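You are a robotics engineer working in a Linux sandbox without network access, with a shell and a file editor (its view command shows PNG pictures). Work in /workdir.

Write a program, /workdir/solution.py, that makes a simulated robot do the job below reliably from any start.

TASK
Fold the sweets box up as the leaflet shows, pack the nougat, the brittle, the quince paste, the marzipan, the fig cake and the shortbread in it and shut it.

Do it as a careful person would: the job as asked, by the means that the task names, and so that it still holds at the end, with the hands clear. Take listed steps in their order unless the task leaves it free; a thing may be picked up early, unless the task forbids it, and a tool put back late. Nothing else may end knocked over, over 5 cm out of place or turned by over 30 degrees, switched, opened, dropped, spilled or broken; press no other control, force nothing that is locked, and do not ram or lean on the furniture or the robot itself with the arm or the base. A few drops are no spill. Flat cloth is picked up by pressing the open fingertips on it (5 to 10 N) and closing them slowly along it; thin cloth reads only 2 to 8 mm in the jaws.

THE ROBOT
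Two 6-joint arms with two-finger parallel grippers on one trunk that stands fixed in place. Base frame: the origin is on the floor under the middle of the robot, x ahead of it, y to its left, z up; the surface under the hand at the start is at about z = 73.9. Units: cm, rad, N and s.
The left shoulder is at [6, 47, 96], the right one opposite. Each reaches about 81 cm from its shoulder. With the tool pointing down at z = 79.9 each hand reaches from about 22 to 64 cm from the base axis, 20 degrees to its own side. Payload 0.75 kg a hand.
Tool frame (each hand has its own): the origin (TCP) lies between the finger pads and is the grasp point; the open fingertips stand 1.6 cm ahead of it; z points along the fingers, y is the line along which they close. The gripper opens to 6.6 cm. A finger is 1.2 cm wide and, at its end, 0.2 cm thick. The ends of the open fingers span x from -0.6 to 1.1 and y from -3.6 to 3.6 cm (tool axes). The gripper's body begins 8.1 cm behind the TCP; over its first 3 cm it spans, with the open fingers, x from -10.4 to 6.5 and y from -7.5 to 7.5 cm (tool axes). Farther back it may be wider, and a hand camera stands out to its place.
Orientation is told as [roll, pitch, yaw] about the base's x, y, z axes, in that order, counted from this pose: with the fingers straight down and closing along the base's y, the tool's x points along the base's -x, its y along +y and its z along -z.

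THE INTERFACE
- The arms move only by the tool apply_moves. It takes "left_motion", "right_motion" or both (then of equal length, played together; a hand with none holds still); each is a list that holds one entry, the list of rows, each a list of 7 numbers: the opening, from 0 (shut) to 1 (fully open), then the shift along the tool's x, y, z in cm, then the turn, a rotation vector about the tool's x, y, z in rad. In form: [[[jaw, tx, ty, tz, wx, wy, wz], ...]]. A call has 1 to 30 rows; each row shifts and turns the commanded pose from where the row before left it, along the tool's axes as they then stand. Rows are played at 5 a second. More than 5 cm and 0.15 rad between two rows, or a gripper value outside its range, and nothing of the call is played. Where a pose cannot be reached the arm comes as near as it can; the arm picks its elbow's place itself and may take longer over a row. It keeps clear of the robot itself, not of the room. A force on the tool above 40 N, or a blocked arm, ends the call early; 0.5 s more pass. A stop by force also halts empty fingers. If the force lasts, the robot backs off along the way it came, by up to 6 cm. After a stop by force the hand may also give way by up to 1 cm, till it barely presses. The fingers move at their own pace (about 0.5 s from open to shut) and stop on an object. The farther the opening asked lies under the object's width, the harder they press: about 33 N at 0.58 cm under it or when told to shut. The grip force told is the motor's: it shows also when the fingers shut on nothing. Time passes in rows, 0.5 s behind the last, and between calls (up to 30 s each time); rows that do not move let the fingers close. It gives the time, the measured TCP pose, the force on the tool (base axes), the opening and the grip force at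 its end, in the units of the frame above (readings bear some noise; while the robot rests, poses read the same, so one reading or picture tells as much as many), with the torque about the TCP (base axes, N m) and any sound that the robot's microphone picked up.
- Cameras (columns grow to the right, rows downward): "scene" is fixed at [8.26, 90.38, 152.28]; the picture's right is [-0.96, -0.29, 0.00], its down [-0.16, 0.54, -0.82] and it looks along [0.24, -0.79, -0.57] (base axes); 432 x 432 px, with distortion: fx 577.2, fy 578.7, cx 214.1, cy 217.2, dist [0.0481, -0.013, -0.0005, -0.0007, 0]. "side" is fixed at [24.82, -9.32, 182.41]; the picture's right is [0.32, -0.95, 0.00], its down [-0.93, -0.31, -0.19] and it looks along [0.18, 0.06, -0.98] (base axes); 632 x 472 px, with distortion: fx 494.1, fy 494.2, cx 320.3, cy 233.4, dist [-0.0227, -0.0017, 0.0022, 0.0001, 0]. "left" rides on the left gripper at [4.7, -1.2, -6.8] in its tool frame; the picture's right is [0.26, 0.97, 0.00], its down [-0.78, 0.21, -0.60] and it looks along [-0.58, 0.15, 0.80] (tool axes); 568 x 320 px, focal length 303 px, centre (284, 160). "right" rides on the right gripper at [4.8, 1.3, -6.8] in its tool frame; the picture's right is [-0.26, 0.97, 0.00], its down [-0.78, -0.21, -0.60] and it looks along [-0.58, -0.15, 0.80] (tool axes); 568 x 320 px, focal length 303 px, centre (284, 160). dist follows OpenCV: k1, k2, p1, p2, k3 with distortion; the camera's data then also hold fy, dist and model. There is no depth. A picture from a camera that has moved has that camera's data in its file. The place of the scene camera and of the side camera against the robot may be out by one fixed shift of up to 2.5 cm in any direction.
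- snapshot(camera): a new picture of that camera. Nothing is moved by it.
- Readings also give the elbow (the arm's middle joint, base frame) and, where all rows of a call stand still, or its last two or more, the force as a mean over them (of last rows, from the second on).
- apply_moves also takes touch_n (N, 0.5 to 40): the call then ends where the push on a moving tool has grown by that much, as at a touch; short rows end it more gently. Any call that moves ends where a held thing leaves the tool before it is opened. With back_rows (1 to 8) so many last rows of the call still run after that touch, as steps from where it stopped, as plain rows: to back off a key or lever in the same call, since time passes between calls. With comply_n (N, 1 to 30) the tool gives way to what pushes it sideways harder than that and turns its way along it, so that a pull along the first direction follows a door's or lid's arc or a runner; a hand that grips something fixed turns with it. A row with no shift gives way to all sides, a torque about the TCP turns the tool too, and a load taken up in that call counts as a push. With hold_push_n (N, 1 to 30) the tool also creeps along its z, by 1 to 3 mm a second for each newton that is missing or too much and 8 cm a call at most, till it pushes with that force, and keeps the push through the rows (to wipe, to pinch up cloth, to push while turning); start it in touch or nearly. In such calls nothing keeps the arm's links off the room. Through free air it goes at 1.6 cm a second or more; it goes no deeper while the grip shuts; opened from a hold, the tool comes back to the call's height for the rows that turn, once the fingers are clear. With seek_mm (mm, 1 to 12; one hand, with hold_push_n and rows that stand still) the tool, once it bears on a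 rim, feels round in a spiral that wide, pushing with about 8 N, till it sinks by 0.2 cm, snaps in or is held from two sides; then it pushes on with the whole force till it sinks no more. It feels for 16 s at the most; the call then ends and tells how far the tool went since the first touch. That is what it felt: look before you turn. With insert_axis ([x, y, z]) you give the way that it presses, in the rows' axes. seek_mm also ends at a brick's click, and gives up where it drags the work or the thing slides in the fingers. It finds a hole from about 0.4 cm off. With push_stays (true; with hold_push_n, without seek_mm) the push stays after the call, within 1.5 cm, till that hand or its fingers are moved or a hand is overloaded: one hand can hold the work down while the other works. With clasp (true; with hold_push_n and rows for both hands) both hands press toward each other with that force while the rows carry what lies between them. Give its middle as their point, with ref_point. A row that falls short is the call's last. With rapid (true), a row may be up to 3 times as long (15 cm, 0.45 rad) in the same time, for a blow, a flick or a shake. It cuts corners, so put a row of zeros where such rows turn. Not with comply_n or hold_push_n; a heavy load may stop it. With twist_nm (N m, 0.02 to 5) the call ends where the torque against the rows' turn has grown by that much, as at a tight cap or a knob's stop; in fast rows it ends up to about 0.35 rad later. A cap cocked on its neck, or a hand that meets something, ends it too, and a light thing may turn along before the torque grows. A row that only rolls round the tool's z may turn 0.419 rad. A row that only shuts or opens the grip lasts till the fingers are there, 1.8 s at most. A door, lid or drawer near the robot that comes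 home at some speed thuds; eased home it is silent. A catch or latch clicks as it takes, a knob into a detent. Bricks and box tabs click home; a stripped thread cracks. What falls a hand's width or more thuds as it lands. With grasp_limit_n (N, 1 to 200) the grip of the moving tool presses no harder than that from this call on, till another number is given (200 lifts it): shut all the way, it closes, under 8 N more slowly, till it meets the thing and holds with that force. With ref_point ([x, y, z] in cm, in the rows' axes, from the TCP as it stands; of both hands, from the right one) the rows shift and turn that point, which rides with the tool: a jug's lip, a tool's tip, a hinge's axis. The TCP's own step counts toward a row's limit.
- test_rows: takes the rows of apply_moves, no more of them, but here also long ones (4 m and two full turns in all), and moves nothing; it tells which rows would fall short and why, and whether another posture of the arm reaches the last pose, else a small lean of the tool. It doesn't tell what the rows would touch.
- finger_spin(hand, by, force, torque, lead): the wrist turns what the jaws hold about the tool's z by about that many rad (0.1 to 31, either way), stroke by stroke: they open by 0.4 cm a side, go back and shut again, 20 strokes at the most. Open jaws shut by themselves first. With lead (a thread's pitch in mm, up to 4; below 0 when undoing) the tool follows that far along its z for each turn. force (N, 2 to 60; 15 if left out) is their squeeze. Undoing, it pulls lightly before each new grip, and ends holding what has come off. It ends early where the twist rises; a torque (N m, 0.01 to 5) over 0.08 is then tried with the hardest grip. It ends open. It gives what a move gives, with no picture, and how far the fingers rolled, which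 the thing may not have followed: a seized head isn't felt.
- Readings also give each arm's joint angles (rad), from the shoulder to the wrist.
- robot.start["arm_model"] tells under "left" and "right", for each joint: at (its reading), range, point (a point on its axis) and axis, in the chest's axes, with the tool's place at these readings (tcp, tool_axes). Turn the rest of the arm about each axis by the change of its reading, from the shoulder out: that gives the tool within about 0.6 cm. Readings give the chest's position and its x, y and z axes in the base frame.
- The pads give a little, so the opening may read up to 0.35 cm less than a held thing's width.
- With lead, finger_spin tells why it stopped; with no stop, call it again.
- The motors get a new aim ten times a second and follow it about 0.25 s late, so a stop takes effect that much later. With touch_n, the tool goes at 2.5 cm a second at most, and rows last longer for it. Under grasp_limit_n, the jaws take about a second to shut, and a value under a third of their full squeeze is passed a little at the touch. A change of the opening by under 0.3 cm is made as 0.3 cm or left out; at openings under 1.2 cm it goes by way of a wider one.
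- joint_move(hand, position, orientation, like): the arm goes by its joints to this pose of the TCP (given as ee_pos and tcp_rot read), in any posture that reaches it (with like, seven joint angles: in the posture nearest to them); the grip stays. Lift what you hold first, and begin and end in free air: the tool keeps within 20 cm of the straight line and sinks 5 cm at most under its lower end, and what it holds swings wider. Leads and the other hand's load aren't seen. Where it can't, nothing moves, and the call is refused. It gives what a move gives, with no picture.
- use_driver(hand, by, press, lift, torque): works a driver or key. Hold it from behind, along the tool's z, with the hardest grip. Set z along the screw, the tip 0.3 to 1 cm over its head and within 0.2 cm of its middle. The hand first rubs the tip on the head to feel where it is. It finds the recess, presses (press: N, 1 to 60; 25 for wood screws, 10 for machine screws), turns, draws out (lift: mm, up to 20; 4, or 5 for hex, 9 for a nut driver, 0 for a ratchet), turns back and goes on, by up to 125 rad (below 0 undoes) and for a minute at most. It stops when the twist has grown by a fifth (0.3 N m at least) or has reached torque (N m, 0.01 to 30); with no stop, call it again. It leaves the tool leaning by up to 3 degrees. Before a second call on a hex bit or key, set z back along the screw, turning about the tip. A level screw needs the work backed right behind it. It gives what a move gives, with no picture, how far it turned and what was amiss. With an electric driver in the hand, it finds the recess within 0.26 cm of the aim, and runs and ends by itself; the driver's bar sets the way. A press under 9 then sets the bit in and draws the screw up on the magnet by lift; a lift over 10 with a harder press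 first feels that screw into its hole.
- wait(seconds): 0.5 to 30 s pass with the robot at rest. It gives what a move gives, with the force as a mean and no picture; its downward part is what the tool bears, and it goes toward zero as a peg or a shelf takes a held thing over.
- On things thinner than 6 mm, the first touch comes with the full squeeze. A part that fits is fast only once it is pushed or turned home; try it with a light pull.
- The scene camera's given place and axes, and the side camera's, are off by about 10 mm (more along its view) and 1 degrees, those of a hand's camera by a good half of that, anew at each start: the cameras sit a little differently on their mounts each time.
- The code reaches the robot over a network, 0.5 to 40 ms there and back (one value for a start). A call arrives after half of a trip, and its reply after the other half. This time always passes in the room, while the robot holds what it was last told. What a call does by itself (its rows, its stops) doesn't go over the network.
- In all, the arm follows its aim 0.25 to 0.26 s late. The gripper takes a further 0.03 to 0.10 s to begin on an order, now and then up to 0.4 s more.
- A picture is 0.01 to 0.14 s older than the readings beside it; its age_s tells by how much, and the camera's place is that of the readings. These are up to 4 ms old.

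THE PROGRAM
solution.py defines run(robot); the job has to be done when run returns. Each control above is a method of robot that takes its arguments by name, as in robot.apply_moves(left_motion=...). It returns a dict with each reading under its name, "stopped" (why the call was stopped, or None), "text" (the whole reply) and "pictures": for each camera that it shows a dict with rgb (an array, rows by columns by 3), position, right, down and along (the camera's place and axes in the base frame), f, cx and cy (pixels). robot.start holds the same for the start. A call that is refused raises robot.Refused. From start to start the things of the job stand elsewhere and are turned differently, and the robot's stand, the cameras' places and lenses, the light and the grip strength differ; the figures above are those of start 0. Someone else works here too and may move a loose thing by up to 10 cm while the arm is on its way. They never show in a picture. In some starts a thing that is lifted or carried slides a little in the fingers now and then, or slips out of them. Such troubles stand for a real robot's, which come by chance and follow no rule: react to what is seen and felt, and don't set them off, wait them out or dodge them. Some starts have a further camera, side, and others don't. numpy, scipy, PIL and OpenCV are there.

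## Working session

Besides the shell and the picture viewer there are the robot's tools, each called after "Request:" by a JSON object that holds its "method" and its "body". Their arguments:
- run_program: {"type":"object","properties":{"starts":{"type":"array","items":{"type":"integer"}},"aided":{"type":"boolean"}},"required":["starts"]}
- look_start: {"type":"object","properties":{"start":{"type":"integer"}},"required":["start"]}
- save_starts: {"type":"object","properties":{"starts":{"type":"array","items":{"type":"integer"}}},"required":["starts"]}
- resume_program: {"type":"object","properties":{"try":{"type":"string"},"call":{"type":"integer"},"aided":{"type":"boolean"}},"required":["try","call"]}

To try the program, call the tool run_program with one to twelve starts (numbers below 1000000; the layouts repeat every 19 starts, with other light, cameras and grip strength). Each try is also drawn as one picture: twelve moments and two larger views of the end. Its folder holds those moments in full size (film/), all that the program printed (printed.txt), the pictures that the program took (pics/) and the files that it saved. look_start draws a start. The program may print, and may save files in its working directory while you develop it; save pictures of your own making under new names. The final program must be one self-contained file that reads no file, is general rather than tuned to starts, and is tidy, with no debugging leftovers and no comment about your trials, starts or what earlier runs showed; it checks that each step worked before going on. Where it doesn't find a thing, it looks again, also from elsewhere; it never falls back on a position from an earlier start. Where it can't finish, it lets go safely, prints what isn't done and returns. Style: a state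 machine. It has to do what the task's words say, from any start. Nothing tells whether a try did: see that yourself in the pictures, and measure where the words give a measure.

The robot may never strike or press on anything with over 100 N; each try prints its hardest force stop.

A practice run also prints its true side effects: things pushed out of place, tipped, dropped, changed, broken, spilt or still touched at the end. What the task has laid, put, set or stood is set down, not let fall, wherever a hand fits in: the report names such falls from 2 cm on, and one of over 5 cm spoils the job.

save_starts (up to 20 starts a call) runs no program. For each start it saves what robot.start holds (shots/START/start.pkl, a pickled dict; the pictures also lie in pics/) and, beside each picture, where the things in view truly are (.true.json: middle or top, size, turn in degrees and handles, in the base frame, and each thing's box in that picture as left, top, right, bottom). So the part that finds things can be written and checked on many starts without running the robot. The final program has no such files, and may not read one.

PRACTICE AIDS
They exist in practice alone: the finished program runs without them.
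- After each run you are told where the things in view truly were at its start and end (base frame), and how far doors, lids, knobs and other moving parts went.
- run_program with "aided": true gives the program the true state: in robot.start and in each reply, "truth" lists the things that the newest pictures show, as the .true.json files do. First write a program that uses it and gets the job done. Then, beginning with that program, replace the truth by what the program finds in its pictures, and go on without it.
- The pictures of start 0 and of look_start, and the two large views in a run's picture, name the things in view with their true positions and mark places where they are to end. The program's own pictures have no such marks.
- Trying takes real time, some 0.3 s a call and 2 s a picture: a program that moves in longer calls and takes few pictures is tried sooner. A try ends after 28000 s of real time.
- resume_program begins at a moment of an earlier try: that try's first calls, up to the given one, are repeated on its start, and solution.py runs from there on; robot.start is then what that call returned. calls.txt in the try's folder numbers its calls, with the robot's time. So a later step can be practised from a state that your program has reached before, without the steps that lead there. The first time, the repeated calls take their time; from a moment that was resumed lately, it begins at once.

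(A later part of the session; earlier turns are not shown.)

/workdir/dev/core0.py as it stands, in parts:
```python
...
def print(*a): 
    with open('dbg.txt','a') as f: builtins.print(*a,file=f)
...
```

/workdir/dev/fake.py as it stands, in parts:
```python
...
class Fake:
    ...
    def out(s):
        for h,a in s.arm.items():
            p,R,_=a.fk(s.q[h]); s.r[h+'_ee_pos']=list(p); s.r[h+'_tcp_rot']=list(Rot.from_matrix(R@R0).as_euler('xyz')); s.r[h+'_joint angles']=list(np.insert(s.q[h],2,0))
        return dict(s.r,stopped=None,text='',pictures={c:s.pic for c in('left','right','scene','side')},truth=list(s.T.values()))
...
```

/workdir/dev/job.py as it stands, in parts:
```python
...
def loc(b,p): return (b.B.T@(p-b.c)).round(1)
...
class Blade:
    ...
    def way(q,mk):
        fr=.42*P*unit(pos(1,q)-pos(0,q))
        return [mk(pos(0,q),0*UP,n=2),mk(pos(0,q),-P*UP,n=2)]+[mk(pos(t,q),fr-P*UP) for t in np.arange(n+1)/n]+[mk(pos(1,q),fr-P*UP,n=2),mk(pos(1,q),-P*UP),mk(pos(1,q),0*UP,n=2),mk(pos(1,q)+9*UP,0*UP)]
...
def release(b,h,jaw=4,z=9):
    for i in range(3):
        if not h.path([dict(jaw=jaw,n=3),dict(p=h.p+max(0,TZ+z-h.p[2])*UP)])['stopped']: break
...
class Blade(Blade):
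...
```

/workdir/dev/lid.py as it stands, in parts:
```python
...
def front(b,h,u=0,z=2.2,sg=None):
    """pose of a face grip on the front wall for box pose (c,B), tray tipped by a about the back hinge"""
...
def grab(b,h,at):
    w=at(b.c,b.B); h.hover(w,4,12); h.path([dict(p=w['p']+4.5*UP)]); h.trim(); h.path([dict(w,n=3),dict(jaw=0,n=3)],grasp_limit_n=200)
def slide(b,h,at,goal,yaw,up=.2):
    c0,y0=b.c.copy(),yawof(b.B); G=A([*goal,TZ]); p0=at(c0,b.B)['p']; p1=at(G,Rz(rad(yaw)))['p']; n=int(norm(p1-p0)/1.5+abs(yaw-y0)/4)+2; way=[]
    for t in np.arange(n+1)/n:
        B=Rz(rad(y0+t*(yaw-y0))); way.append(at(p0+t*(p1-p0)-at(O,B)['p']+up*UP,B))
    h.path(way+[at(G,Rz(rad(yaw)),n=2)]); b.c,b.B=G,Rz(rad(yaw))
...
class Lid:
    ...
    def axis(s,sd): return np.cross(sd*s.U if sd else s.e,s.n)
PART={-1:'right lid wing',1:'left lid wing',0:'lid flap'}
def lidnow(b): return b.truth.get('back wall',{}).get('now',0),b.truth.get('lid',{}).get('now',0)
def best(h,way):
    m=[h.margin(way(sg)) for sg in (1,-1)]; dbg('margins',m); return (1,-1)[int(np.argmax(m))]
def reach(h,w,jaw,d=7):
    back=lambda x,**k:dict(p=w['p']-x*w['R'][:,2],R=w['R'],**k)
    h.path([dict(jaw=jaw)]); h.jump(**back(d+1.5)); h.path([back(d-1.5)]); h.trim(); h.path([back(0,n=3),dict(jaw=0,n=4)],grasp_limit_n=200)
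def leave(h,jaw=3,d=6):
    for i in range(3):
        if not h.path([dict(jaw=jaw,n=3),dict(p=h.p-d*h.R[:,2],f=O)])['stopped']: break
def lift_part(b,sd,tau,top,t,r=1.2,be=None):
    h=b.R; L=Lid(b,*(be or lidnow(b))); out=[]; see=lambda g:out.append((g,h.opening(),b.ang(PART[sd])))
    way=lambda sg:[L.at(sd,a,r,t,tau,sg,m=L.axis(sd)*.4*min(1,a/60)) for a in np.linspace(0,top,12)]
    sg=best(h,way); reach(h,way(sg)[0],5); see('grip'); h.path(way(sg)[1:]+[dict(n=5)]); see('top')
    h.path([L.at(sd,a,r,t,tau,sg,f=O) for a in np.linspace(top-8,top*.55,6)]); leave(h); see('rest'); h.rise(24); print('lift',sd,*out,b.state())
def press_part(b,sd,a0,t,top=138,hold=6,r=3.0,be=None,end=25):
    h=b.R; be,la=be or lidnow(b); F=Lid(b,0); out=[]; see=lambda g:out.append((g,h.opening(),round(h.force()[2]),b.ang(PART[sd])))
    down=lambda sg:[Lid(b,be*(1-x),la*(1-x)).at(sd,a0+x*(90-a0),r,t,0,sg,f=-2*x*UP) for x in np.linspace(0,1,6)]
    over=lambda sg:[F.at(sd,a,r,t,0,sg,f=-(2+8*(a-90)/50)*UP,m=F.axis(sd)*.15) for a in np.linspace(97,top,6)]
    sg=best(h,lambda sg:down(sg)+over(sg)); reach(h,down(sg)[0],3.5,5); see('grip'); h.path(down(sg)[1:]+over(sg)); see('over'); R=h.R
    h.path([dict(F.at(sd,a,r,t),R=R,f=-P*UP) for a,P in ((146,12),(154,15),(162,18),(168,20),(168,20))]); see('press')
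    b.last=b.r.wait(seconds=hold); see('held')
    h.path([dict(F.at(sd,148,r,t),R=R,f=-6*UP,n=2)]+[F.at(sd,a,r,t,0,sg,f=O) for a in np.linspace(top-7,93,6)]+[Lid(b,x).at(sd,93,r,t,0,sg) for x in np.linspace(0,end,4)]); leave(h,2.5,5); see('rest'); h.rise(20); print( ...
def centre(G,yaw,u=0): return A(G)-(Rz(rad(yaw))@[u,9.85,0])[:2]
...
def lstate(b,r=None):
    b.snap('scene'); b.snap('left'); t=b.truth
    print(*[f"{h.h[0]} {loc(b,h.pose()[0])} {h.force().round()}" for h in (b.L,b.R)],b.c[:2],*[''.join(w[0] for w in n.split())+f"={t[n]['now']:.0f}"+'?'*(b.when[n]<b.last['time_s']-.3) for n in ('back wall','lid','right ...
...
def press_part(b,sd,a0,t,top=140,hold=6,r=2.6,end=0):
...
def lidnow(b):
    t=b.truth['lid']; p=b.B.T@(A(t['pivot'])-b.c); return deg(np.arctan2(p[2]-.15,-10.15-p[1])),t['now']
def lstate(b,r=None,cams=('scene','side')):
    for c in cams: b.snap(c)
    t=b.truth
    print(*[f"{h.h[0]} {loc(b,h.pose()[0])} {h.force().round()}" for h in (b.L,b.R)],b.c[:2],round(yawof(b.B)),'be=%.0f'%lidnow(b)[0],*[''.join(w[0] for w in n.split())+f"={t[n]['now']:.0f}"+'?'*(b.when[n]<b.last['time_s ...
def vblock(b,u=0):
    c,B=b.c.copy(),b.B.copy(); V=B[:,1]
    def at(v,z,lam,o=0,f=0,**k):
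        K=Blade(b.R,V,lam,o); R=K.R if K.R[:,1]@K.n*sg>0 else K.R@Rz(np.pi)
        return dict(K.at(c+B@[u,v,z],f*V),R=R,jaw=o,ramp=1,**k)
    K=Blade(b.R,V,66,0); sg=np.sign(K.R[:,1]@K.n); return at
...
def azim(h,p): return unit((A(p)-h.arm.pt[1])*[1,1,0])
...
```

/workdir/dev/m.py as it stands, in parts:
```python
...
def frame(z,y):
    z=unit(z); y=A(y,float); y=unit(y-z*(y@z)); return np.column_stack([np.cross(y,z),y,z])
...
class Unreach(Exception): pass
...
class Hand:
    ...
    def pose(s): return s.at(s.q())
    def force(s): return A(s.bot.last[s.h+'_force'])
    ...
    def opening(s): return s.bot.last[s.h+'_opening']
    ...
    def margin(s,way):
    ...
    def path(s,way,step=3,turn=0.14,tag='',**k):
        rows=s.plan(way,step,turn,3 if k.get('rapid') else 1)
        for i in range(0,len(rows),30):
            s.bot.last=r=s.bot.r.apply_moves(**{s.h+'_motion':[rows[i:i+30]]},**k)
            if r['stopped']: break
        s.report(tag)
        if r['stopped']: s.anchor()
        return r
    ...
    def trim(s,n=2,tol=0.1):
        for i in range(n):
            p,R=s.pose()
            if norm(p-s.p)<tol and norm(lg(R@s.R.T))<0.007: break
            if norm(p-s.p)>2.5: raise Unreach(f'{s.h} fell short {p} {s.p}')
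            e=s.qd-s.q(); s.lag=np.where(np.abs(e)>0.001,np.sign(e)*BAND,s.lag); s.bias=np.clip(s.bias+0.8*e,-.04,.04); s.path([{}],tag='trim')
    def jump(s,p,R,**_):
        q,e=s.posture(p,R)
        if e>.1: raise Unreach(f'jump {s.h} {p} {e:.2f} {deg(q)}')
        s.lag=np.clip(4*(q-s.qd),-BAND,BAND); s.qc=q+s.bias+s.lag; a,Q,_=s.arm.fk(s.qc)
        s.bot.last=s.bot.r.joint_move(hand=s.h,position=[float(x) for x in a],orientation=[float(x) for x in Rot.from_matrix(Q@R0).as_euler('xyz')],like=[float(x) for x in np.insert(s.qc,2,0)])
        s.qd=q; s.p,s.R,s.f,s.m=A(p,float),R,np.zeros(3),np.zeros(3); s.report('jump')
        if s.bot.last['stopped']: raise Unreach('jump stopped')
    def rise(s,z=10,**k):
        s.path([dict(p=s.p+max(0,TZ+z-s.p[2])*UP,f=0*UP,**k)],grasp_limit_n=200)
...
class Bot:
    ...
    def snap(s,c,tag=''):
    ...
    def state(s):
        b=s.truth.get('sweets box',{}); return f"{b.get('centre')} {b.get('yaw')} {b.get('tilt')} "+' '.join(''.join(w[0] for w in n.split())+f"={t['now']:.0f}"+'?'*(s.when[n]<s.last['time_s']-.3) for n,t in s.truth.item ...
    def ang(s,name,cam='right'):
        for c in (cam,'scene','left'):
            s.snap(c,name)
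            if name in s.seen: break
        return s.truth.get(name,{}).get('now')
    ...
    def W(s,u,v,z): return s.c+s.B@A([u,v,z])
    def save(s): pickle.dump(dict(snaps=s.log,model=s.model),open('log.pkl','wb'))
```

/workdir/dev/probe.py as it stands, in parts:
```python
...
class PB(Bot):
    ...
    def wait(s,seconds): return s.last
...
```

View /workdir/view/a.png

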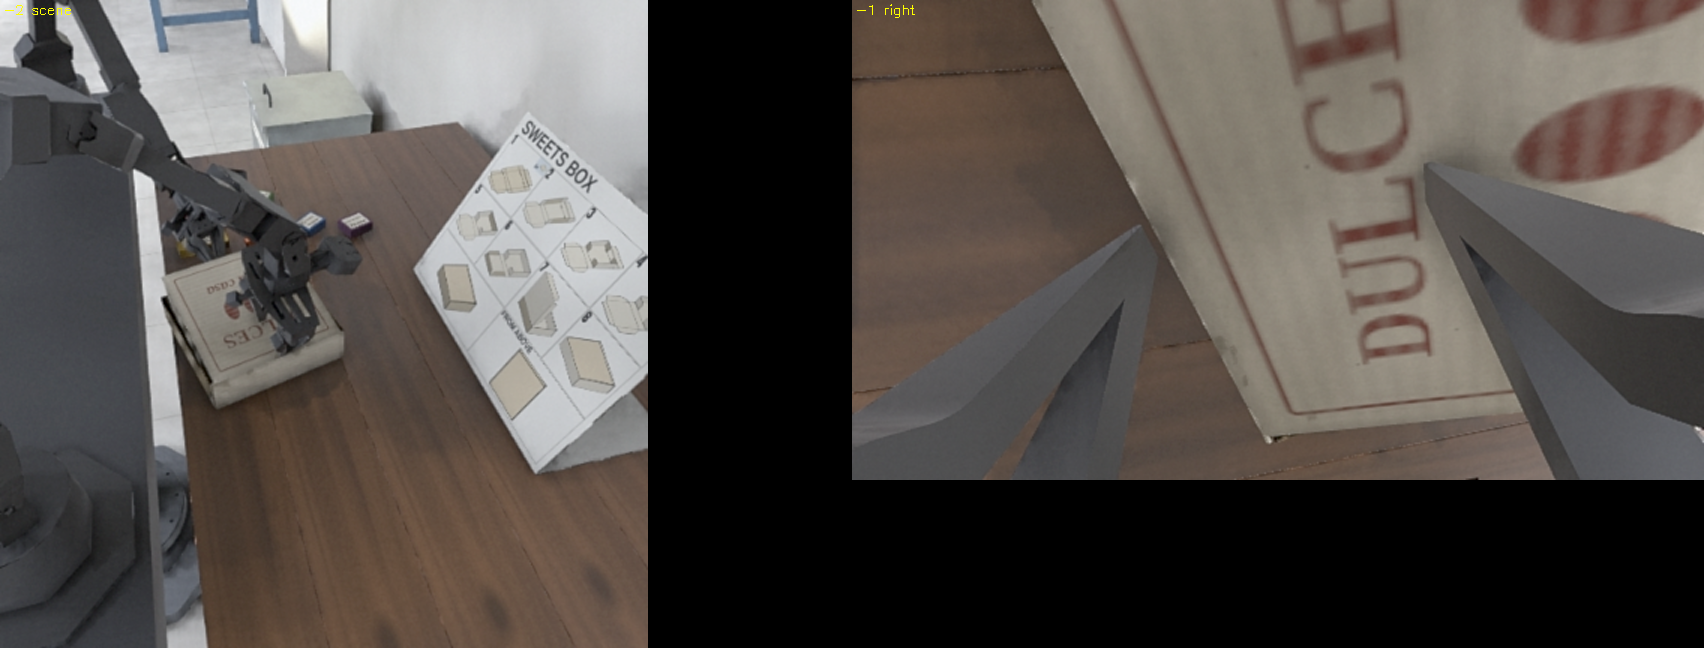

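```bash
cd /workdir && sed -n '720,800p' runs/077_start17/calls.txt | awk '{printf "%s %s %s; ",$1,$2,substr($4,1,1)}'; echo; sed -n '498,530p' runs/070_start17/calls.txt | awk '{printf "%s %s %s; ",$1,$2,substr($4,1,1)}'
```

```text
720 787.5 s; 721 787.6 s; 722 787.6 s; 723 789.5 a; 724 790.4 a; 725 793.0 j; 726 793.7 a; 727 794.5 a; 728 795.2 a; 729 796.9 a; 730 798.0 a; 731 798.0 s; 732 798.1 s; 733 799.2 a; 734 799.3 s; 735 799.3 s; 736 800.5 a; 737 800.5 s; 738 800.5 s; 739 801.9 a; 740 801.9 s; 741 801.9 s; 742 802.8 a; 743 803.5 a; 744 804.3 a; 745 806.2 a; 746 806.3 s; 747 806.3 s; 748 807.5 a; 749 809.6 j; 750 811.5 a; 751 812.3 a; 752 813.2 a; 753 815.0 a; 754 815.0 s; 755 815.0 s; 756 817.0 a; 757 817.0 s; 758 817.1 s; 759 818.8 a; 760 818.9 s; 761 818.9 s; 762 820.4 a; 763 820.5 s; 764 820.5 s; 765 821.9 a; 766 821.9 s; 767 821.9 s; 768 823.4 a; 769 823.4 s; 770 823.5 s; 771 824.8 a; 772 824.8 s; 773 824.9 s; 774 826.2 a; 775 826.3 s; 776 826.3 s; 777 827.6 a; 778 827.7 s; 779 827.7 s; 780 827.8 s; 781 827.8 s; 
498 519.4 a; 499 519.4 s; 500 519.5 s; 501 519.5 s; 502 519.5 s; 
```

```bash
cd /workdir && cut -c1-200 runs/071_start17/dbg.txt | sed -n '1,40p' | sed 's/ls=.*//' ; python3 - <<'E'
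import pickle
L=pickle.load(open('/workdir/runs/071_start17/log.pkl','rb'))['snaps']
for i,s in enumerate(L[:14]): print(i,s['read']['time_s'],s['cam'],{k:s['truth'][k].get('now') for k in ('front wall','wall top','inner wall','back wall','lid') if k in s['truth']})
E
```

```text
     snap 0 scene  [34.3, -13.3, 74.1] 179.0 0 wt=91 fw=89 iw=88 lfe=90 lbe=77 
     snap 1 right  [34.3, -13.3, 74.1] 179.0 0 wt=91 fw=89 iw=88 lfe=90 lbe=77 
521.4 l  [33.7 14.1 90.7] e [ 0.  -0.   0.9] [-0.9 -0.2 -0.2] F [ 3. -3. -3.] -3 j 0.0 19.4
522.1 r  [ 39.9 -19.1  89.4] e [ 0. -0.  0.] [ 0.  -0.1  0. ] F [ 2.  2. -2.] -2 j 0.0 19.5
523.1 r  [ 39.8 -19.1  89.4] e [-0.   0.   0.1] [-0.  -0.   0.1] F [ 2.  2. -1.] -3 j 4.0 0.1
525.3 r jump [34.2 -3.9 84.7] e [-0.3 -0.5 -1.2] [-1.5  1.  -0. ] F [-4. -6.  0.] -3 j 4.0 0.3
526.3 r  [34.3 -3.9 79. ] e [-0.2 -0.5 -1. ] [-1.   0.6 -0.2] F [1. 1. 2.] -2 j 4.0 0.0
527.0 r trim [34.3 -3.8 79.1] e [-0.2 -0.4 -0.8] [-1.1  0.6  0. ] F [ 1. -0. -4.] -2 j 4.0 0.0
527.8 r trim [34.4 -3.4 79.7] e [-0.1  0.  -0.2] [-0.1  0.1  0.3] F [ 1.  3. -2.] -2 j 4.0 0.1
530.3 r  [34.4 -3.1 75.7] e [-0.   0.3  0.3] [ 0.6 -0.1  0.1] F [-1. -2.  5.] -3 j 0.85 25.2
536.7 r  [ 33.7 -24.3  93.8] e [-0.4 -0.2 -0.3] [-1.6 -0.7  1.4] F [ 1. -0. 10.] -2 j 1.26 24.9
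     snap 2 scene  [33.6, -25.4, 83.7] -177.0 73 wt=80 fw=90 iw=100 lfe=90 lbe=88 
539.9 r  [34.2 -3.2 75.8] e [-0.2  0.2  0.4] [ 0.9 -0.1  0.3] F [-4. -4.  4.] -2 j 0.85 24.4
543.3 r  [30.6 -4.8 75.7] e [0.1 0.2 0.3] [ 0.5 -0.4 -0.6] F [2. 3. 8.] -2 j 0.83 25.0
545.8 r  [30.4 -5.  86. ] e [-0.1  0.   0.1] [-0.  -0.1  0.1] F [ 1.  1. -3.] -2 j 4.03 0.1
     snap 3 right  [34.5, -13.7, 74.0] -156.0 0 wt=77 fw=90 iw=102 lfe=90? lbe=80 
     snap 4 scene  [34.5, -13.7, 74.0] -156.0 0 wt=77 fw=90 iw=102 lfe=90? lbe=80 
547.9 r  [ 38.4 -16.7 100.2] e [-0.1  0.3  0.3] [ 0.  -0.1  0.2] F [-0.  1. -3.] -2 j 4.03 0.1
     snap 5 scene  [34.5, -13.7, 74.0] -156.0 0 wt=77 fw=90 iw=102 lfe=90? lbe=80 
     snap 6 left  [34.5, -13.7, 74.0] -156.0 0 wt=77 fw=90 iw=102 lfe=90? lbe=80 
     snap 7 right  [34.5, -13.7, 74.0] -156.0 0 wt=77 fw=90 iw=102 lfe=90? lbe=80 
549.2 l  [33.4 14.3 90.9] e [-0.3  0.1  1.1] [-1.  -0.1 -0.4] F [ 0.  0. -1.] -3 j 4.0 0.1
551.6 l jump [30.4 -4.3 84.6] e [-0.1  0.4 -1.3] [1.6 0.8 0. ] F [-4.  8. -1.] -1 j 4.0 0.0
552.6 l  [30.3 -4.2 79.5] e [-0.2  0.5 -1.1] [1.4 0.5 0.1] F [0. 0. 2.] -2 j 4.0 0.0
553.3 l trim [30.5 -4.6 79.8] e [-0.   0.1 -0.7] [ 0.4  0.4 -0.2] F [ 1. -0. -2.] -1 j 4.0 0.1
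554.0 l trim [30.5 -4.5 80.1] e [-0.   0.2 -0.4] [0.5 0.1 0.1] F [  5. -10.  -2.] -2 j 4.0 0.0
556.4 l  [30.6 -4.7 76.2] e [0.1 0.  0.2] [ 0.  -0.2  0.2] F [-1.  3.  6.] -1 j 0.83 24.9
     snap 8 scene  [34.5, -13.5, 74.0] -156.0 0 wt=77 fw=90 iw=103 lfe=90? lbe=80 
     snap 9 left  [34.5, -13.5, 74.0] -156.0 0 wt=77 fw=90 iw=103 lfe=90? lbe=80 
     snap 10 right  [34.5, -13.5, 74.0] -156.0 0 wt=77 fw=90 iw=103 lfe=90? lbe=80 
margins [0.3679069643874503, -15.644937214810994]
557.3 r  [ 38.5 -16.7 100.6] e [-0.   0.3  0.7] [ 0.2 -0.3  0.4] F [3. 3. 0.] 5 j 5.04 0.0
559.7 r jump [ 33.8 -50.1  86.4] e [ 0.3 -0.2  0.1] [-0.8 -0.4  0.2] F [1. 0. 2.] 6 j 5.04 0.0
560.5 r  [ 34.5 -47.6  85.3] e [ 0.3 -0.3  0.3] [-0.9 -0.5  0. ] F [ 0. -0.  1.] 5 j 5.04 0.0
561.2 r trim [ 34.3 -47.3  85. ] e [ 0.1 -0.  -0. ] [-0.3 -0.4 -0. ] F [ 1. -0.  0.] 5 j 5.04 0.0
562.0 r trim [ 34.1 -47.3  85. ] e [-0.1  0.   0. ] [0.  0.1 0.1] F [ 1. -1.  1.] 6 j 5.04 0.0
563.9 r  [ 35.5 -42.9  82.8] e [-0.  -0.5 -0. ] [ 0.   0.1 -0.7] F [-0. -7.  4.] 6 j 0.19 25.1
     snap 11 right right lid wing [34.5, -13.5, 74.0] -156.0 0 wt=77 fw=90 iw=103 lfe=90? lbe=80? 
569.9 r  [ 36.7 -41.5  83.7] e [-0.2 -0.3  0. ] [-0.3  0.8 -0.9] F [-4. -0.  1.] 6 j 0.21 25.5
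     snap 12 right right lid wing [34.3, -13.6, 74.0] -157.0 0 wt=77 fw=90 iw=103 lfe=90? lbe=80? 
0 519.5 scene {'front wall': 89.4, 'wall top': 90.9, 'inner wall': 88.3, 'back wall': -0.0}
1 519.5 right {'front wall': 89.4, 'wall top': 90.9, 'inner wall': 88.3, 'back wall': -0.0}
2 536.7 scene {'front wall': 90.5, 'wall top': 80.5, 'inner wall': 99.9, 'back wall': 72.6}
3 545.8 right {'front wall': 89.6, 'wall top': 76.9, 'inner wall': 102.1, 'back wall': 20.9}
4 545.8 scene {'front wall': 89.6, 'wall top': 76.9, 'inner wall': 102.1, 'back wall': 20.9}
5 547.9 scene {'front wall': 89.6, 'wall top': 76.9, 'inner wall': 102.1, 'back wall': 20.9, 'lid': 9.3}
6 547.9 left {'front wall': 89.6, 'wall top': 76.9, 'inner wall': 102.1, 'back wall': 20.9, 'lid': 9.3}
7 547.9 right {'front wall': 89.6, 'wall top': 76.9, 'inner wall': 102.1, 'back wall': 20.9, 'lid': 9.3}
8 556.4 scene {'front wall': 89.9, 'wall top': 77.2, 'inner wall': 103.2, 'back wall': 20.7}
9 556.4 left {'front wall': 89.9, 'wall top': 77.2, 'inner wall': 103.2, 'back wall': 20.7}
10 556.4 right {'front wall': 89.9, 'wall top': 77.2, 'inner wall': 103.2, 'back wall': 20.7}
11 563.9 right {'front wall': 90.1, 'wall top': 77.2, 'inner wall': 103.2, 'lid': 11.0}
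12 569.9 right {'front wall': 90.0, 'wall top': 77.2, 'inner wall': 103.2, 'lid': 11.5}
13 574.7 right {'front wall': 90.0, 'wall top': 77.1, 'inner wall': 103.2, 'lid': 10.5}
```

```bash
cd /workdir
cat >> dev/lid.py <<'E'
def tip(b,goal,yaw,top=80,hold=3):
    h=b.R; c,B=b.c.copy(),b.B.copy()
    def at(c,B,a=0,**k):
        Q=B@rv([rad(a),0,0]); T=B@rv([rad(a*.8),0,0]); return dict(p=c+B@[0,-10.15,.15]+Q@[-10.05,15,2.4],R=frame(-T[:,2],T[:,0]*sg),**k)
    m=[]
    for sg in (1,-1): m.append(h.margin([at(c,B,a) for a in (0,top/2,top)]))
    sg=(1,-1)[int(np.argmax(m))]; dbg(m); grab(b,h,at)
    h.path([at(c,B,a,f=-4*min(1,a/50)*UP) for a in np.linspace(5,top,12)]+[dict(n=5*hold)]); b.snap('scene'); print('tipped',h.opening(),h.force().round(),b.state())
    h.path([at(c,B,a,f=O) for a in np.linspace(top-6,0,11)]); b.c,b.B=c,B; slide(b,h,at,goal,yaw); release(b,h,4,12); b.snap('right'); b.snap('scene'); print('tip',b.state())
def shut(b):
    L,R=b.L,b.R; c0=b.c.copy(); V=b.B[:,1]
    t=b.W(0,9.0,5.1); K=Blade(L,azim(L,t),38,0); L.path([K.at(t+2.5*UP,jaw=0)]); L.trim(); L.path([K.at(t,n=3),K.at(t,-4*UP,n=2),K.at(t,-11*UP,n=2)]); lstate(b)
    at=vblock(b); be,la=lidnow(b); e=Lid(b,be,la); t=loc(b,e.H+16.5*e.e-1.5*e.n); R.rise(22,jaw=0)
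    R.jump(**at(t[1]-10,t[2]+9,66)); R.path([at(t[1]-10,t[2],66),at(t[1],t[2],66)]); R.trim()
    def step(way):
        lstate(b,R.path(way))
        if norm(b.c-c0)>3: raise Unreach('box moved')
        if R.force()[2]>18: raise Unreach('jam')
    step([at(-24,13,66),at(-18,13,66),at(-15.5,9,66,n=3),at(-14.5,4.3,66,n=4),at(-10.4,4.2,66,f=2,n=6)]); step([at(-10.4,4.2,66,6.6,f=2,n=5),at(-10.4,4.2,30,6.6,f=2,n=8)])
    for lam in (21,16,13): step([at(-10.5,4.2,lam,6.6,f=1,n=4)])
    L.path([dict(f=O,n=2),dict(p=L.p+2*UP+2*V,n=2)]); lstate(b); step([at(-10.4,4.2,8,6.6,f=2,n=4)])
    t=b.W(0,7.5,5.3); K=Blade(L,azim(L,t),38,0); L.path([K.at(t+3*UP)]); L.trim(); lstate(b,L.path([K.at(t,n=3),K.at(t,-4*UP,n=2)]))
    for P in (10,18): lstate(b,L.path([K.at(t,-P*UP,n=3)]))
    R.path([dict(p=R.p-2*V+3*UP,f=O,n=3),dict(p=R.p-2*V+12*UP)]); lstate(b); L.path([K.at(t,n=2),K.at(t+2*UP,n=4),K.at(t+8*UP+6*V)]); b.last=b.r.wait(seconds=5); lstate(b,b.last)
E
cat > solution.py <<'E'
import sys,time; sys.path.insert(0,'/workdir/dev')
from lid import *
def run(robot):
    b=Bot(robot,17); L=b.L; R=b.R; G=(30.5,-5); L.jaw=0; R.jaw=0
    def look(): b.snap('scene'); b.snap('right')
    try:
        look(); L.path([dict(p=L.p+[0,15,8])]); tip(b,centre(G,25),25)
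        R.path([dict(p=R.p+[8,-8,14])]); look(); at=front(b,L,z=2); grab(b,L,at); look(); be=lidnow(b); print(be,b.state())
        lift_part(b,-1,55,122,14,be=be); slide(b,L,at,centre(G,6),6); look()
        lift_part(b,1,62,122,14,be=be); slide(b,L,at,centre(G,12),12); look()
        lift_part(b,0,0,113,0,be=be); look()
        lid_down(b,be,59); look()
        press_part(b,1,64,11,r=2.8,top=139)
        slide(b,L,at,centre(G,20),20); look()
        press_part(b,-1,64,11,r=2.8,top=139)
        slide(b,L,at,centre(G,14),14); look()
    except (Unreach,robot.Refused) as e: print('FAIL',e)
    finally: b.snap('scene'); b.snap('right'); print(b.state()); b.save()
E
cat runs/071_start17/solution.py runs/072_start17/solution.py 2>/dev/null; cat runs/072_start17/printed.txt | cut -c1-400; ls runs/072_start17
```

```text
import sys,time; sys.path.insert(0,'/workdir/dev')
from lid import *
def run(robot):
    b=Bot(robot,17); b.snap('scene'); b.snap('right'); L=b.L; R=b.R; G=(30.5,-5)
    def look(): b.snap('scene'); b.snap('left'); b.snap('right')
    try:
        L.path([dict(p=L.p+[0,16,7])]); R.rise(14)
        tip(b,centre(G,25),25)
        R.path([dict(p=R.p+[8,-12,14])]); look()
        at=front(b,L,z=2); grab(b,L,at); look(); print(L.opening(),b.state())
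        lift_part(b,-1,55,122,14)
        slide(b,L,at,centre(G,6),6); look()
        lift_part(b,1,62,122,14)
        slide(b,L,at,centre(G,12),12); look()
        lift_part(b,0,0,115,0)
    except (Unreach,robot.Refused) as e: print('FAIL',e)
    finally: b.snap('scene'); b.snap('right'); print(b.state()); b.save()
import sys,time; sys.path.insert(0,'/workdir/dev')
from lid import *
def run(robot):
    b=Bot(robot,17); L=b.L; R=b.R; G=(30.5,-5); L.jaw=0
    def look(): b.snap('scene'); b.snap('left'); b.snap('right')
    try:
        look(); b.truth.setdefault('back wall',dict(now=21)); b.when.setdefault('back wall',0); at=front(b,L,z=2)
        slide(b,L,at,centre(G,9),9); look()
        press_part(b,1,64,11,end=30)
        slide(b,L,at,centre(G,21),21); look()
        press_part(b,-1,64,11,end=30)
        slide(b,L,at,centre(G,14),14); look()
        press_part(b,0,59,0,end=45); look()
        raise_lid(b)
    except (Unreach,robot.Refused) as e: print('FAIL',e)
    finally: b.snap('scene'); b.snap('right'); print(b.state()); b.save()
press 1 ('grip', 0.19, 0, 64.0) ('over', 0.5, 30, 100.9) ('press', 0.51, 2, 101.0) ('held', 0.51, 1, 101.0) ('rest', 2.5, -3, 63.6) [32.1, -14.8, 74.1] -171.0 0 wt=76? iw=104? fw=90? lf=59? ls=89? rs=89? l=5? lbe=78? bw=21? llw=64?
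press -1 ('grip', 0.0, 1, 63.8) ('over', 0.0, 2, 63.8) ('press', 0.0, 1, 63.8) ('held', 0.0, 0, 63.8) ('rest', 2.5, -3, 63.7) [33.8, -14.3, 74.1] -159.0 0 wt=76? iw=105? fw=90? lf=59? ls=89? rs=89? l=-1? lbe=78? llw=64? rlw=64? rbe=81?
press 0 ('grip', 0.19, 2, 57.0) ('over', 0.22, 13, 139.1) ('press', 0.67, 11, 156.5) ('held', 0.62, 10, 155.1) ('rest', 2.5, -3, 155.1) [33.0, -14.5, 74.1] -167.0 0 wt=74? iw=106? fw=90? lf=155? ls=88? rs=89? lbe=78? llw=64? rlw=64? rbe=81?
FAIL right [ 41.73 -52.31  71.93] 0.33 [-32.67  69.99  72.72  45.98 104.86 -66.19]
[33.0, -14.5, 74.1] -166.0 0 wt=74 iw=106 fw=90 lf=87 ls=88 rs=89 lbe=78? llw=64? rlw=64 rbe=81? lfe=90
calls.txt
dbg.txt
film
film.png
log.pkl
pics
printed.txt
solution.py
```

```bash
cd /workdir && cat >> dev/lid.py <<'E'
def press_part(b,sd,a0,t,top=139,hold=6,r=2.8,be=None):
    h=b.R; F=Lid(b,0); out=[]; see=lambda g:out.append((g,h.opening(),round(h.force()[2]),round(h.pose()[0][2]-TZ,2),b.ang(PART[sd]))); a1=79
    down=lambda sg:[Lid(b,be[0]*(1-x),be[1]*(1-x)).at(sd,a0+min(1,1.3*x)*(a1-a0),r,t,0,sg) for x in np.linspace(0,1,9)] if be else []
    over=lambda sg:[F.at(sd,a,r,t,0,sg,f=-max(0,2+4*(a-100)/40)*UP,m=F.axis(sd)*.25*(a-a1)/(top-a1)) for a in np.linspace(a1,top,11)]
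    sg=best(h,lambda sg:down(sg)+over(sg)); way=down(sg)+over(sg); h.rise(11); reach(h,way[0],5 if be else 3.5,5); see('grip')
    if h.opening()<.1: raise Unreach('missed')
    h.path(way); see('over'); R=h.R
    h.path([dict(F.at(sd,a,r,t),R=R,f=-P*UP) for a,P in ((146,8),(154,10),(160,12),(163,12),(163,12))],grasp_limit_n=9); see("press"); P=12
    for i in range(2):
        if h.pose()[0][2]-TZ<.85 or h.force()[2]>24: break
        P+=6; h.path([dict(f=-P*UP,n=2)]); see('more')
    b.last=b.r.wait(seconds=hold); see('held')
    h.path([dict(F.at(sd,150,r,t),R=R,f=-6*UP,n=2)]+[F.at(sd,a,r,t,0,sg,f=O) for a in np.linspace(top-7,93,6)],grasp_limit_n=200); leave(h,2.5,5); b.snap('right'); h.rise(12); see('rest'); print('press',sd,*out,b.state())
def lid_up(b,a0,top=88):
    h=b.R; way=lambda sg:[Lid(b,x*.8,x*.2).at(0,a0-(a0-62)*x/top,2.4,0,0,sg) for x in np.linspace(0,top,13)]
    sg=best(h,way); h.rise(11); reach(h,way(sg)[0],3.5,5); o=h.opening(); h.path(way(sg)+[dict(n=10)]); lstate(b)
    h.path([Lid(b,x*.6,x*.4).at(0,a0,2.4,0,0,sg) for x in (60,45,32)]); leave(h,3,5); h.rise(26); lstate(b)
E
cat > solution.py <<'E'
import sys,time; sys.path.insert(0,'/workdir/dev')
from lid import *
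def run(robot):
    b=Bot(robot,17); L=b.L; R=b.R; G=(30.5,-5); L.jaw=0; R.jaw=0
    def look(): b.snap('scene'); b.snap('right')
    try:
        look(); L.path([dict(p=L.p+[0,15,8])]); tip(b,centre(G,25),25)
        R.path([dict(p=R.p+[8,-8,14])]); look(); at=front(b,L,z=2); grab(b,L,at); look(); be=lidnow(b); print(be,b.state())
        lift_part(b,-1,55,122,14,be=be); slide(b,L,at,centre(G,6),6); look()
        lift_part(b,1,62,122,14,be=be); slide(b,L,at,centre(G,12),12); look()
        press_part(b,0,0,0,be=be); look()
        press_part(b,1,64,11)
        slide(b,L,at,centre(G,20),20); look()
        press_part(b,-1,64,11)
        slide(b,L,at,centre(G,14),14); look()
        release(b,L,3,7.5); lstate(b); L.path([dict(p=L.p+[0,4,4],jaw=0)])
        t=b.W(0,0,.3); K=Blade(L,azim(L,t),30,0); L.jump(**K.at(t+9*UP)); L.path([K.at(t+3*UP)]); L.trim(); L.path([K.at(t,n=3),K.at(t,-8*UP,n=2)])
        lid_up(b,92); L.path([K.at(t,n=2),K.at(t+9*UP)]); shut(b)
    except (Unreach,robot.Refused) as e: print('FAIL',e)
    finally: b.snap('scene'); b.snap('right'); print(b.state()); b.save()
E
cat > /tmp/s.py <<'E'
import sys; sys.path.insert(0,'/workdir/dev')
import lid
lid.lidnow=lambda b:(21,10)
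_s=lid.Bot.snap
def snap(s,*a):
    c=getattr(s,'c',None); B=getattr(s,'B',None); _s(s,*a)
    if c is not None: s.c,s.B=c,B
lid.Bot.snap=snap
import runpy; runpy.run_path('/workdir/dev/fake.py',run_name='__main__')
E
python3 /tmp/s.py 070_start17 | cut -c1-150 | tail -32
```

```text
tipped 0.19 [ 2.  1. -2.] [34.3, -13.3, 74.1] 179.0 0 wt=91 iw=88 fw=89 rfe=90 ls=89 rs=89 lbe=77 lfe=90
tip [34.3, -13.3, 74.1] 179.0 0 wt=91 iw=88 fw=89 rfe=90 ls=89 rs=89 lbe=77 lfe=90
(21, 10) [34.3, -13.3, 74.1] 179.0 0 wt=91 iw=88 fw=89 rfe=90 ls=89 rs=89 lbe=77 lfe=90
lift -1 ('grip', 0.19, None) ('top', 0.19, None) ('rest', 3.0, None) [34.3, -13.3, 74.1] 179.0 0 wt=91? iw=88? fw=89? rfe=90? ls=89? rs=89? lbe=77? lf
lift 1 ('grip', 0.19, None) ('top', 0.19, None) ('rest', 3.0, None) [34.3, -13.3, 74.1] 179.0 0 wt=91? iw=88? fw=89? rfe=90? ls=89? rs=89? lbe=77? lfe
press 0 ('grip', 0.19, -2, 13.55, None) ('over', 0.19, -2, 1.16, None) ('press', 0.19, -2, -0.84, None) ('held', 0.19, -2, -0.84, None) ('rest', 2.5, 
press 1 ('grip', 0.19, -2, 2.28, None) ('over', 0.19, -2, 0.83, None) ('press', 0.19, -2, -1.06, None) ('held', 0.19, -2, -1.06, None) ('rest', 2.5, -
press -1 ('grip', 0.19, -2, 2.7, None) ('over', 0.19, -2, 1.23, None) ('press', 0.19, -2, -0.6, None) ('held', 0.19, -2, -0.6, None) ('rest', 2.5, -2,
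l [0.1 9.6 8.3] [ 3. -5. -4.] r [ -5.2 -26.7  12.5] [ 2.  1. -2.] [ 32.88 -14.56] 14 be=21 la=10 wt=91 lbe=77 
l [-0.3  1.1 -2. ] [ 3. -5. -4.] r [  0.1 -10.3  25. ] [ 2.  1. -2.] [ 32.88 -14.56] 14 be=21 la=10 wt=91 lbe=77 
l [-0.3  1.1 -2. ] [ 3. -5. -4.] r [ -0.  -26.9  26.5] [ 2.  1. -2.] [ 32.88 -14.56] 14 be=21 la=10 wt=91 lbe=77 
l [-0.4 10.9  2.1] [ 3. -5. -4.] r [ -0.  -26.9  26.5] [ 2.  1. -2.] [ 32.88 -14.56] 14 be=21 la=10 wt=91 lbe=77 
l [-0.4 10.9  2.1] [ 3. -5. -4.] r [-0.1 -9.8  4.7] [ 2.  1. -2.] [ 32.88 -14.56] 14 be=21 la=10 wt=91 lbe=77 []
l [-0.4 10.9  2.1] [ 3. -5. -4.] r [ 0.3 -6.5  6.7] [ 2.  1. -2.] [ 32.88 -14.56] 14 be=21 la=10 wt=91 lbe=77 []
l [-0.4 10.9  2.1] [ 3. -5. -4.] r [ 0.4 -6.7  6.1] [ 2.  1. -2.] [ 32.88 -14.56] 14 be=21 la=10 wt=91 lbe=77 []
l [-0.4 10.9  2.1] [ 3. -5. -4.] r [ 0.  -6.7  5. ] [ 2.  1. -2.] [ 32.88 -14.56] 14 be=21 la=10 wt=91 lbe=77 []
l [-0.4 10.9  2.1] [ 3. -5. -4.] r [-0.1 -6.7  4.7] [ 2.  1. -2.] [ 32.88 -14.56] 14 be=21 la=10 wt=91 lbe=77 []
l [ 0.1 10.9  7.6] [ 3. -5. -4.] r [-0.1 -6.7  4.7] [ 2.  1. -2.] [ 32.88 -14.56] 14 be=21 la=10 wt=91 lbe=77 
l [ 0.1 10.9  7.6] [ 3. -5. -4.] r [-0.3 -6.   4.5] [ 2.  1. -2.] [ 32.88 -14.56] 14 be=21 la=10 wt=91 lbe=77 []
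l [-0.2  8.3  3.7] [ 3. -5. -4.] r [-0.3 -6.   4.5] [ 2.  1. -2.] [ 32.88 -14.56] 14 be=21 la=10 wt=91 lbe=77 []
l [-0.4  9.2  2.4] [ 3. -5. -4.] r [-0.3 -6.   4.5] [ 2.  1. -2.] [ 32.88 -14.56] 14 be=21 la=10 wt=91 lbe=77 []
l [-0.6 10.5  0.8] [ 3. -5. -4.] r [-0.3 -6.   4.5] [ 2.  1. -2.] [ 32.88 -14.56] 14 be=21 la=10 wt=91 lbe=77 []
l [-0.6 10.5  0.8] [ 3. -5. -4.] r [ 0.2 -9.  17.3] [ 2.  1. -2.] [ 32.88 -14.56] 14 be=21 la=10 wt=91 lbe=77 
l [ 0.  13.5 13.7] [ 3. -5. -4.] r [ 0.2 -9.  17.3] [ 2.  1. -2.] [ 32.88 -14.56] 14 be=21 la=10 wt=91 lbe=77 []
[34.3, -13.3, 74.1] 179.0 0 wt=91 iw=88 fw=89 rfe=90 ls=89 rs=89 lbe=77 lfe=90
sim s 205.80000000000064
```

Request:
{"method": "resume_program", "body": {"try": "070_start17", "call": 502, "aided": true}}

```text
start 17: the program crashed; ended at 555 s after 29 calls; force stops 0; side effects: sweets box front is still touched; sweets box inner is still touched; picture: runs/078_start17/film.png
truly, at the start (base frame, cm): sweets box middle [41.2, -15.1, 74.0], turned -179.0 degrees; nougat middle [28.4, 10.8, 74.8], turned 5.0 degrees; sweets box inside top [41.2, -15.3, 74.2], turned -179.0 degrees; brittle middle [29.3, 21.3, 74.8], turned -24.0 degrees; quince paste middle [39.0, 9.9, 74.8], turned -4.0 degrees; marzipan middle [40.4, 23.0, 74.8], turned -30.0 degrees; fig cake middle [56.7, 9.2, 74.8], turned 20.0 degrees; shortbread middle [48.5, 11.5, 74.8], turned 36.0 degrees; sweets box inner wall middle [40.9, 3.0, 74.0], turned to 0.0 degrees (shut 90.0, open 0.0); sweets box right side middle [28.6, -15.4, 74.0], turned to 0.0 degrees (shut 90.0, open 0.0); sweets box wall top middle [40.9, 0.3, 74.0], turned to -0.0 degrees (shut 90.0, open 0.0); sweets box right front ear middle [28.4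, -2.6, 74.0], turned to -0.0 degrees (shut 90.0, open 0.0); sweets box front wall middle [41.0, -2.5, 74.0], turned to -0.0 degrees (shut 90.0, open 0.0); sweets box right back ear middle [28.8, -27.9, 74.0], turned to 0.0 degrees (shut 90.0, open 0.0); sweets box back wall middle [41.4, -27.8, 74.0], turned to -0.0 degrees (shut 90.0, open 0.0); sweets box left side middle [53.8, -14.9, 74.0], turned to 0.0 degrees (shut 90.0, open 0.0)
truly, at the end (base frame, cm): sweets box middle [34.6, -13.8, 74.1], turned -155.0 degrees; nougat middle [28.4, 10.8, 74.8], turned 5.0 degrees; sweets box inside top [34.7, -14.0, 74.2], turned -155.0 degrees; brittle middle [29.3, 21.3, 74.8], turned -24.0 degrees; quince paste middle [39.0, 9.9, 74.8], turned -4.0 degrees; marzipan middle [40.4, 23.0, 74.8], turned -30.0 degrees; fig cake middle [56.7, 9.2, 74.8], turned 20.0 degrees; shortbread middle [48.5, 11.5, 74.8], turned 36.0 degrees; sweets box inner wall middle [30.7, -5.2, 76.5], turned to 89.9 degrees (shut 90.0, open 0.0); sweets box wall top middle [30.5, -4.9, 78.9], turned to 90.7 degrees (shut 90.0, open 0.0); sweets box front wall middle [30.4, -4.6, 76.5], turned to 89.7 degrees (shut 90.0, open 0.0); sweets box left front ear middle [37.1, -1.9, 76.5], turned to 89.6 degrees (shut 90.0, open 0.0); sweets box right front ear middle [23.9, -7.9, 76.5], turned to 89.6 degrees (shut 90.0, open 0.0); sweets box left side middle [43.9, -9.6, 76.5], turned to 89.3 degrees (shut 90.0, open 0.0); sweets box right side middle [25.4, -18.1, 76.5], turned to 89.5 degrees (shut 90.0, open 0.0); sweets box left back ear middle [45.8, -20.2, 76.5], turned to 77.1 degrees (shut 90.0, open 0.0)
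truly, parts that move: sweets box inner wall turns from 90 (shut) to 0 (open) degrees: 0 at the start, 0 to 131.2 on the way, 89.9 at the end; sweets box right side turns from 90 (shut) to 0 (open) degrees: 0 at the start, 0 to 135.6 on the way, 89.5 at the end; sweets box wall top turns from 90 (shut) to 0 (open) degrees: -0 at the start, -1.8 to 91.9 on the way, 90.7 at the end; sweets box right front ear turns from 90 (shut) to 0 (open) degrees: -0 at the start, -38.1 to 154.4 on the way, 89.6 at the end; sweets box front wall turns from 90 (shut) to 0 (open) degrees: -0 at the start, -7.9 to 90.6 on the way, 89.7 at the end; sweets box right back ear turns from 90 (shut) to 0 (open) degrees: 0 at the start, -13 to 149.8 on the way, 80.8 at the end; sweets box back wall turns from 90 (shut) to 0 (open) degrees: -0 at the start, -3.8 to 14.8 on the way, -0.1 at the end; sweets box left side turns from 90 (shut) to 0 (open) degrees: 0 at the start, 0 to 136.6 on the way, 89.3 at the end
tipped 0.19 [0. 0. 2.] [33.4, -24.9, 83.2] -177.0 39 wt=91 fw=89 iw=88 rfe=90 lfe=90 lbe=77? ls=89? rs=89 rbe=81 bw=15
tip [34.7, -13.9, 74.1] -155.0 0 wt=91 fw=89 iw=88 rfe=90 lfe=90 lbe=77? ls=89 rs=90 rbe=81
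[34.6, -13.8, 74.1] -155.0 0 wt=91 fw=90 iw=90 rfe=90 lfe=90 lbe=77 ls=89 rs=90 rbe=81?
Traceback (most recent call last):
  File "solution.py", line 8, in run
    R.path([dict(p=R.p+[8,-8,14])]); look(); at=front(b,L,z=2); grab(b,L,at); look(); be=lidnow(b); print(be,b.state())
                                                                                         ~~~~~~^^^
  File "/workdir/dev/lid.py", line 107, in lidnow
    n=max((n for n in ('lid','lid flap') if n in b.truth),key=lambda n:b.when[n]); t=b.truth[n]; p=b.B.T@(A(t['pivot'])-b.c); v,z=-10.15-p[1],p[2]-.15
ValueError: max() iterable argument is empty
```

```bash
cd /workdir && cat >> dev/lid.py <<'E'
def tip(b,goal,yaw,top=84,hold=3):
    h=b.R; at=front(b,h,z=1.4); grab(b,h,at); c,B=b.c.copy(),b.B.copy(); U=B[:,0]
    def w(a):
        x=at(c,B,a*.9,m=U*.17*min(1,a/20),f=O); return dict(x,p=x['p']+.6*UP,R=at(c,B,a)['R'])
    h.path([w(a) for a in np.linspace(5,top,13)]+[dict(n=5*hold)]); b.snap('scene'); print('tipped',h.opening(),h.force().round(),b.state())
    h.path([dict(w(a),m=O) for a in np.linspace(top-7,0,12)]); b.c,b.B=c,B; slide(b,h,at,goal,yaw); release(b,h,4,12); b.snap('right'); b.snap('scene'); print('tip',b.state())
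_lidnow=lidnow
def lidnow(b): return _lidnow(b) if 'lid' in b.truth or 'lid flap' in b.truth else (21,9)
E
python3 /tmp/s.py 070_start17 | cut -c1-150 | tail -2
```

```text
[34.3, -13.3, 74.1] 179.0 0 wt=91 iw=88 fw=89 rfe=90 ls=89 rs=89 lbe=77 lfe=90
sim s 206.00000000000057
```

Request:
{"method": "resume_program", "body": {"try": "070_start17", "call": 502, "aided": true}}

```text
start 17: the program ran to its end; ended at 577 s after 45 calls; force stops 0; side effects: sweets box front is still touched; sweets box inner is still touched; picture: runs/079_start17/film.png
truly, at the start (base frame, cm): sweets box middle [41.2, -15.1, 74.0], turned -179.0 degrees; nougat middle [28.4, 10.8, 74.8], turned 5.0 degrees; sweets box inside top [41.2, -15.3, 74.2], turned -179.0 degrees; brittle middle [29.3, 21.3, 74.8], turned -24.0 degrees; quince paste middle [39.0, 9.9, 74.8], turned -4.0 degrees; marzipan middle [40.4, 23.0, 74.8], turned -30.0 degrees; fig cake middle [56.7, 9.2, 74.8], turned 20.0 degrees; shortbread middle [48.5, 11.5, 74.8], turned 36.0 degrees; sweets box inner wall middle [40.9, 3.0, 74.0], turned to 0.0 degrees (shut 90.0, open 0.0); sweets box right side middle [28.6, -15.4, 74.0], turned to 0.0 degrees (shut 90.0, open 0.0); sweets box wall top middle [40.9, 0.3, 74.0], turned to -0.0 degrees (shut 90.0, open 0.0); sweets box right front ear middle [28.4, -2.6, 74.0], turned to -0.0 degrees (shut 90.0, open 0.0); sweets box front wall middle [41.0, -2.5, 74.0], turned to -0.0 degrees (shut 90.0, open 0.0); sweets box right back ear middle [28.8, -27.9, 74.0], turned to 0.0 degrees (shut 90.0, open 0.0); sweets box back wall middle [41.4, -27.8, 74.0], turned to -0.0 degrees (shut 90.0, open 0.0); sweets box left side middle [53.8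, -14.9, 74.0], turned to 0.0 degrees (shut 90.0, open 0.0)
truly, at the end (base frame, cm): sweets box middle [32.2, -14.4, 74.1], turned -172.0 degrees; nougat middle [28.4, 10.8, 74.8], turned 5.0 degrees; sweets box inside top [32.2, -14.6, 74.2], turned -172.0 degrees; brittle middle [29.3, 21.3, 74.8], turned -24.0 degrees; quince paste middle [39.0, 9.9, 74.8], turned -4.0 degrees; marzipan middle [40.4, 23.0, 74.8], turned -30.0 degrees; fig cake middle [56.7, 9.2, 74.8], turned 20.0 degrees; shortbread middle [48.5, 11.5, 74.8], turned 36.0 degrees; sweets box inner wall middle [30.9, -5.0, 76.8], turned to 107.0 degrees (shut 90.0, open 0.0); sweets box front wall middle [30.8, -4.3, 76.5], turned to 89.8 degrees (shut 90.0, open 0.0); sweets box wall top middle [30.9, -4.7, 79.1], turned to 73.2 degrees (shut 90.0, open 0.0); sweets box lid flap middle [36.8, -47.4, 86.2], turned to -1.3 degrees (shut 90.0, open 0.0); sweets box left side middle [42.3, -13.0, 76.5], turned to 88.5 degrees (shut 90.0, open 0.0); sweets box right side middle [22.1, -15.8, 76.5], turned to 88.6 degrees (shut 90.0, open 0.0); sweets box lid middle [35.4, -37.4, 80.4], turned to 11.6 degrees (shut 90.0, open 0.0); sweets box left back ear middle [41.1, -23.7, 76.6], turned to 77.7 degrees (shut 90.0, open 0.0)
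truly, parts that move: sweets box inner wall turns from 90 (shut) to 0 (open) degrees: 0 at the start, 0 to 107 on the way, 107 at the end; sweets box right side turns from 90 (shut) to 0 (open) degrees: 0 at the start, 0 to 89.4 on the way, 88.6 at the end; sweets box wall top turns from 90 (shut) to 0 (open) degrees: -0 at the start, -0 to 90.9 on the way, 73.2 at the end; sweets box right front ear turns from 90 (shut) to 0 (open) degrees: -0 at the start, -0 to -0 on the way, -0 at the end; sweets box front wall turns from 90 (shut) to 0 (open) degrees: -0 at the start, -0 to 90.5 on the way, 89.8 at the end; sweets box right back ear turns from 90 (shut) to 0 (open) degrees: 0 at the start, 0 to 81.2 on the way, 81.1 at the end; sweets box back wall turns from 90 (shut) to 0 (open) degrees: -0 at the start, -0 to 66.3 on the way, 19.5 at the end; sweets box left side turns from 90 (shut) to 0 (open) degrees: 0 at the start, 0 to 89.4 on the way, 88.5 at the end
tipped 0.93 [0. 0. 5.] [34.2, -20.1, 85.0] 180.0 78 wt=74 fw=90 iw=106 lfe=90 lbe=88 ls=88 rs=89 bw=66
tip [34.6, -14.3, 74.0] -156.0 0 wt=73 fw=90 iw=106 lfe=90? lbe=78 ls=88 rs=89 bw=20 rbe=81
(21, 9) [34.6, -14.1, 74.1] -156.0 0 wt=73 fw=90 iw=107 lfe=90? lbe=78 ls=88 rs=89 bw=20 rbe=81
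lift -1 ('grip', 0.19, 0.2) ('top', 0.21, 121.3) ('rest', 2.99, 64.8) [34.7, -14.1, 74.0] -156.0 0 wt=73? fw=90? iw=107? lfe=90? lbe=78? ls=88? rs=89? bw=20? rbe=81? rlw=65? lf=-1? l=12?
FAIL jump right [ 51.59 -45.35  86.56] 0.55 [-13.53  66.14  36.4   43.57 126.43 150.92]
[32.2, -14.4, 74.1] -172.0 0 wt=73 fw=90 iw=107 lfe=90? lbe=78 ls=88 rs=89 bw=20? rbe=81? rlw=65? lf=-1 l=12
```

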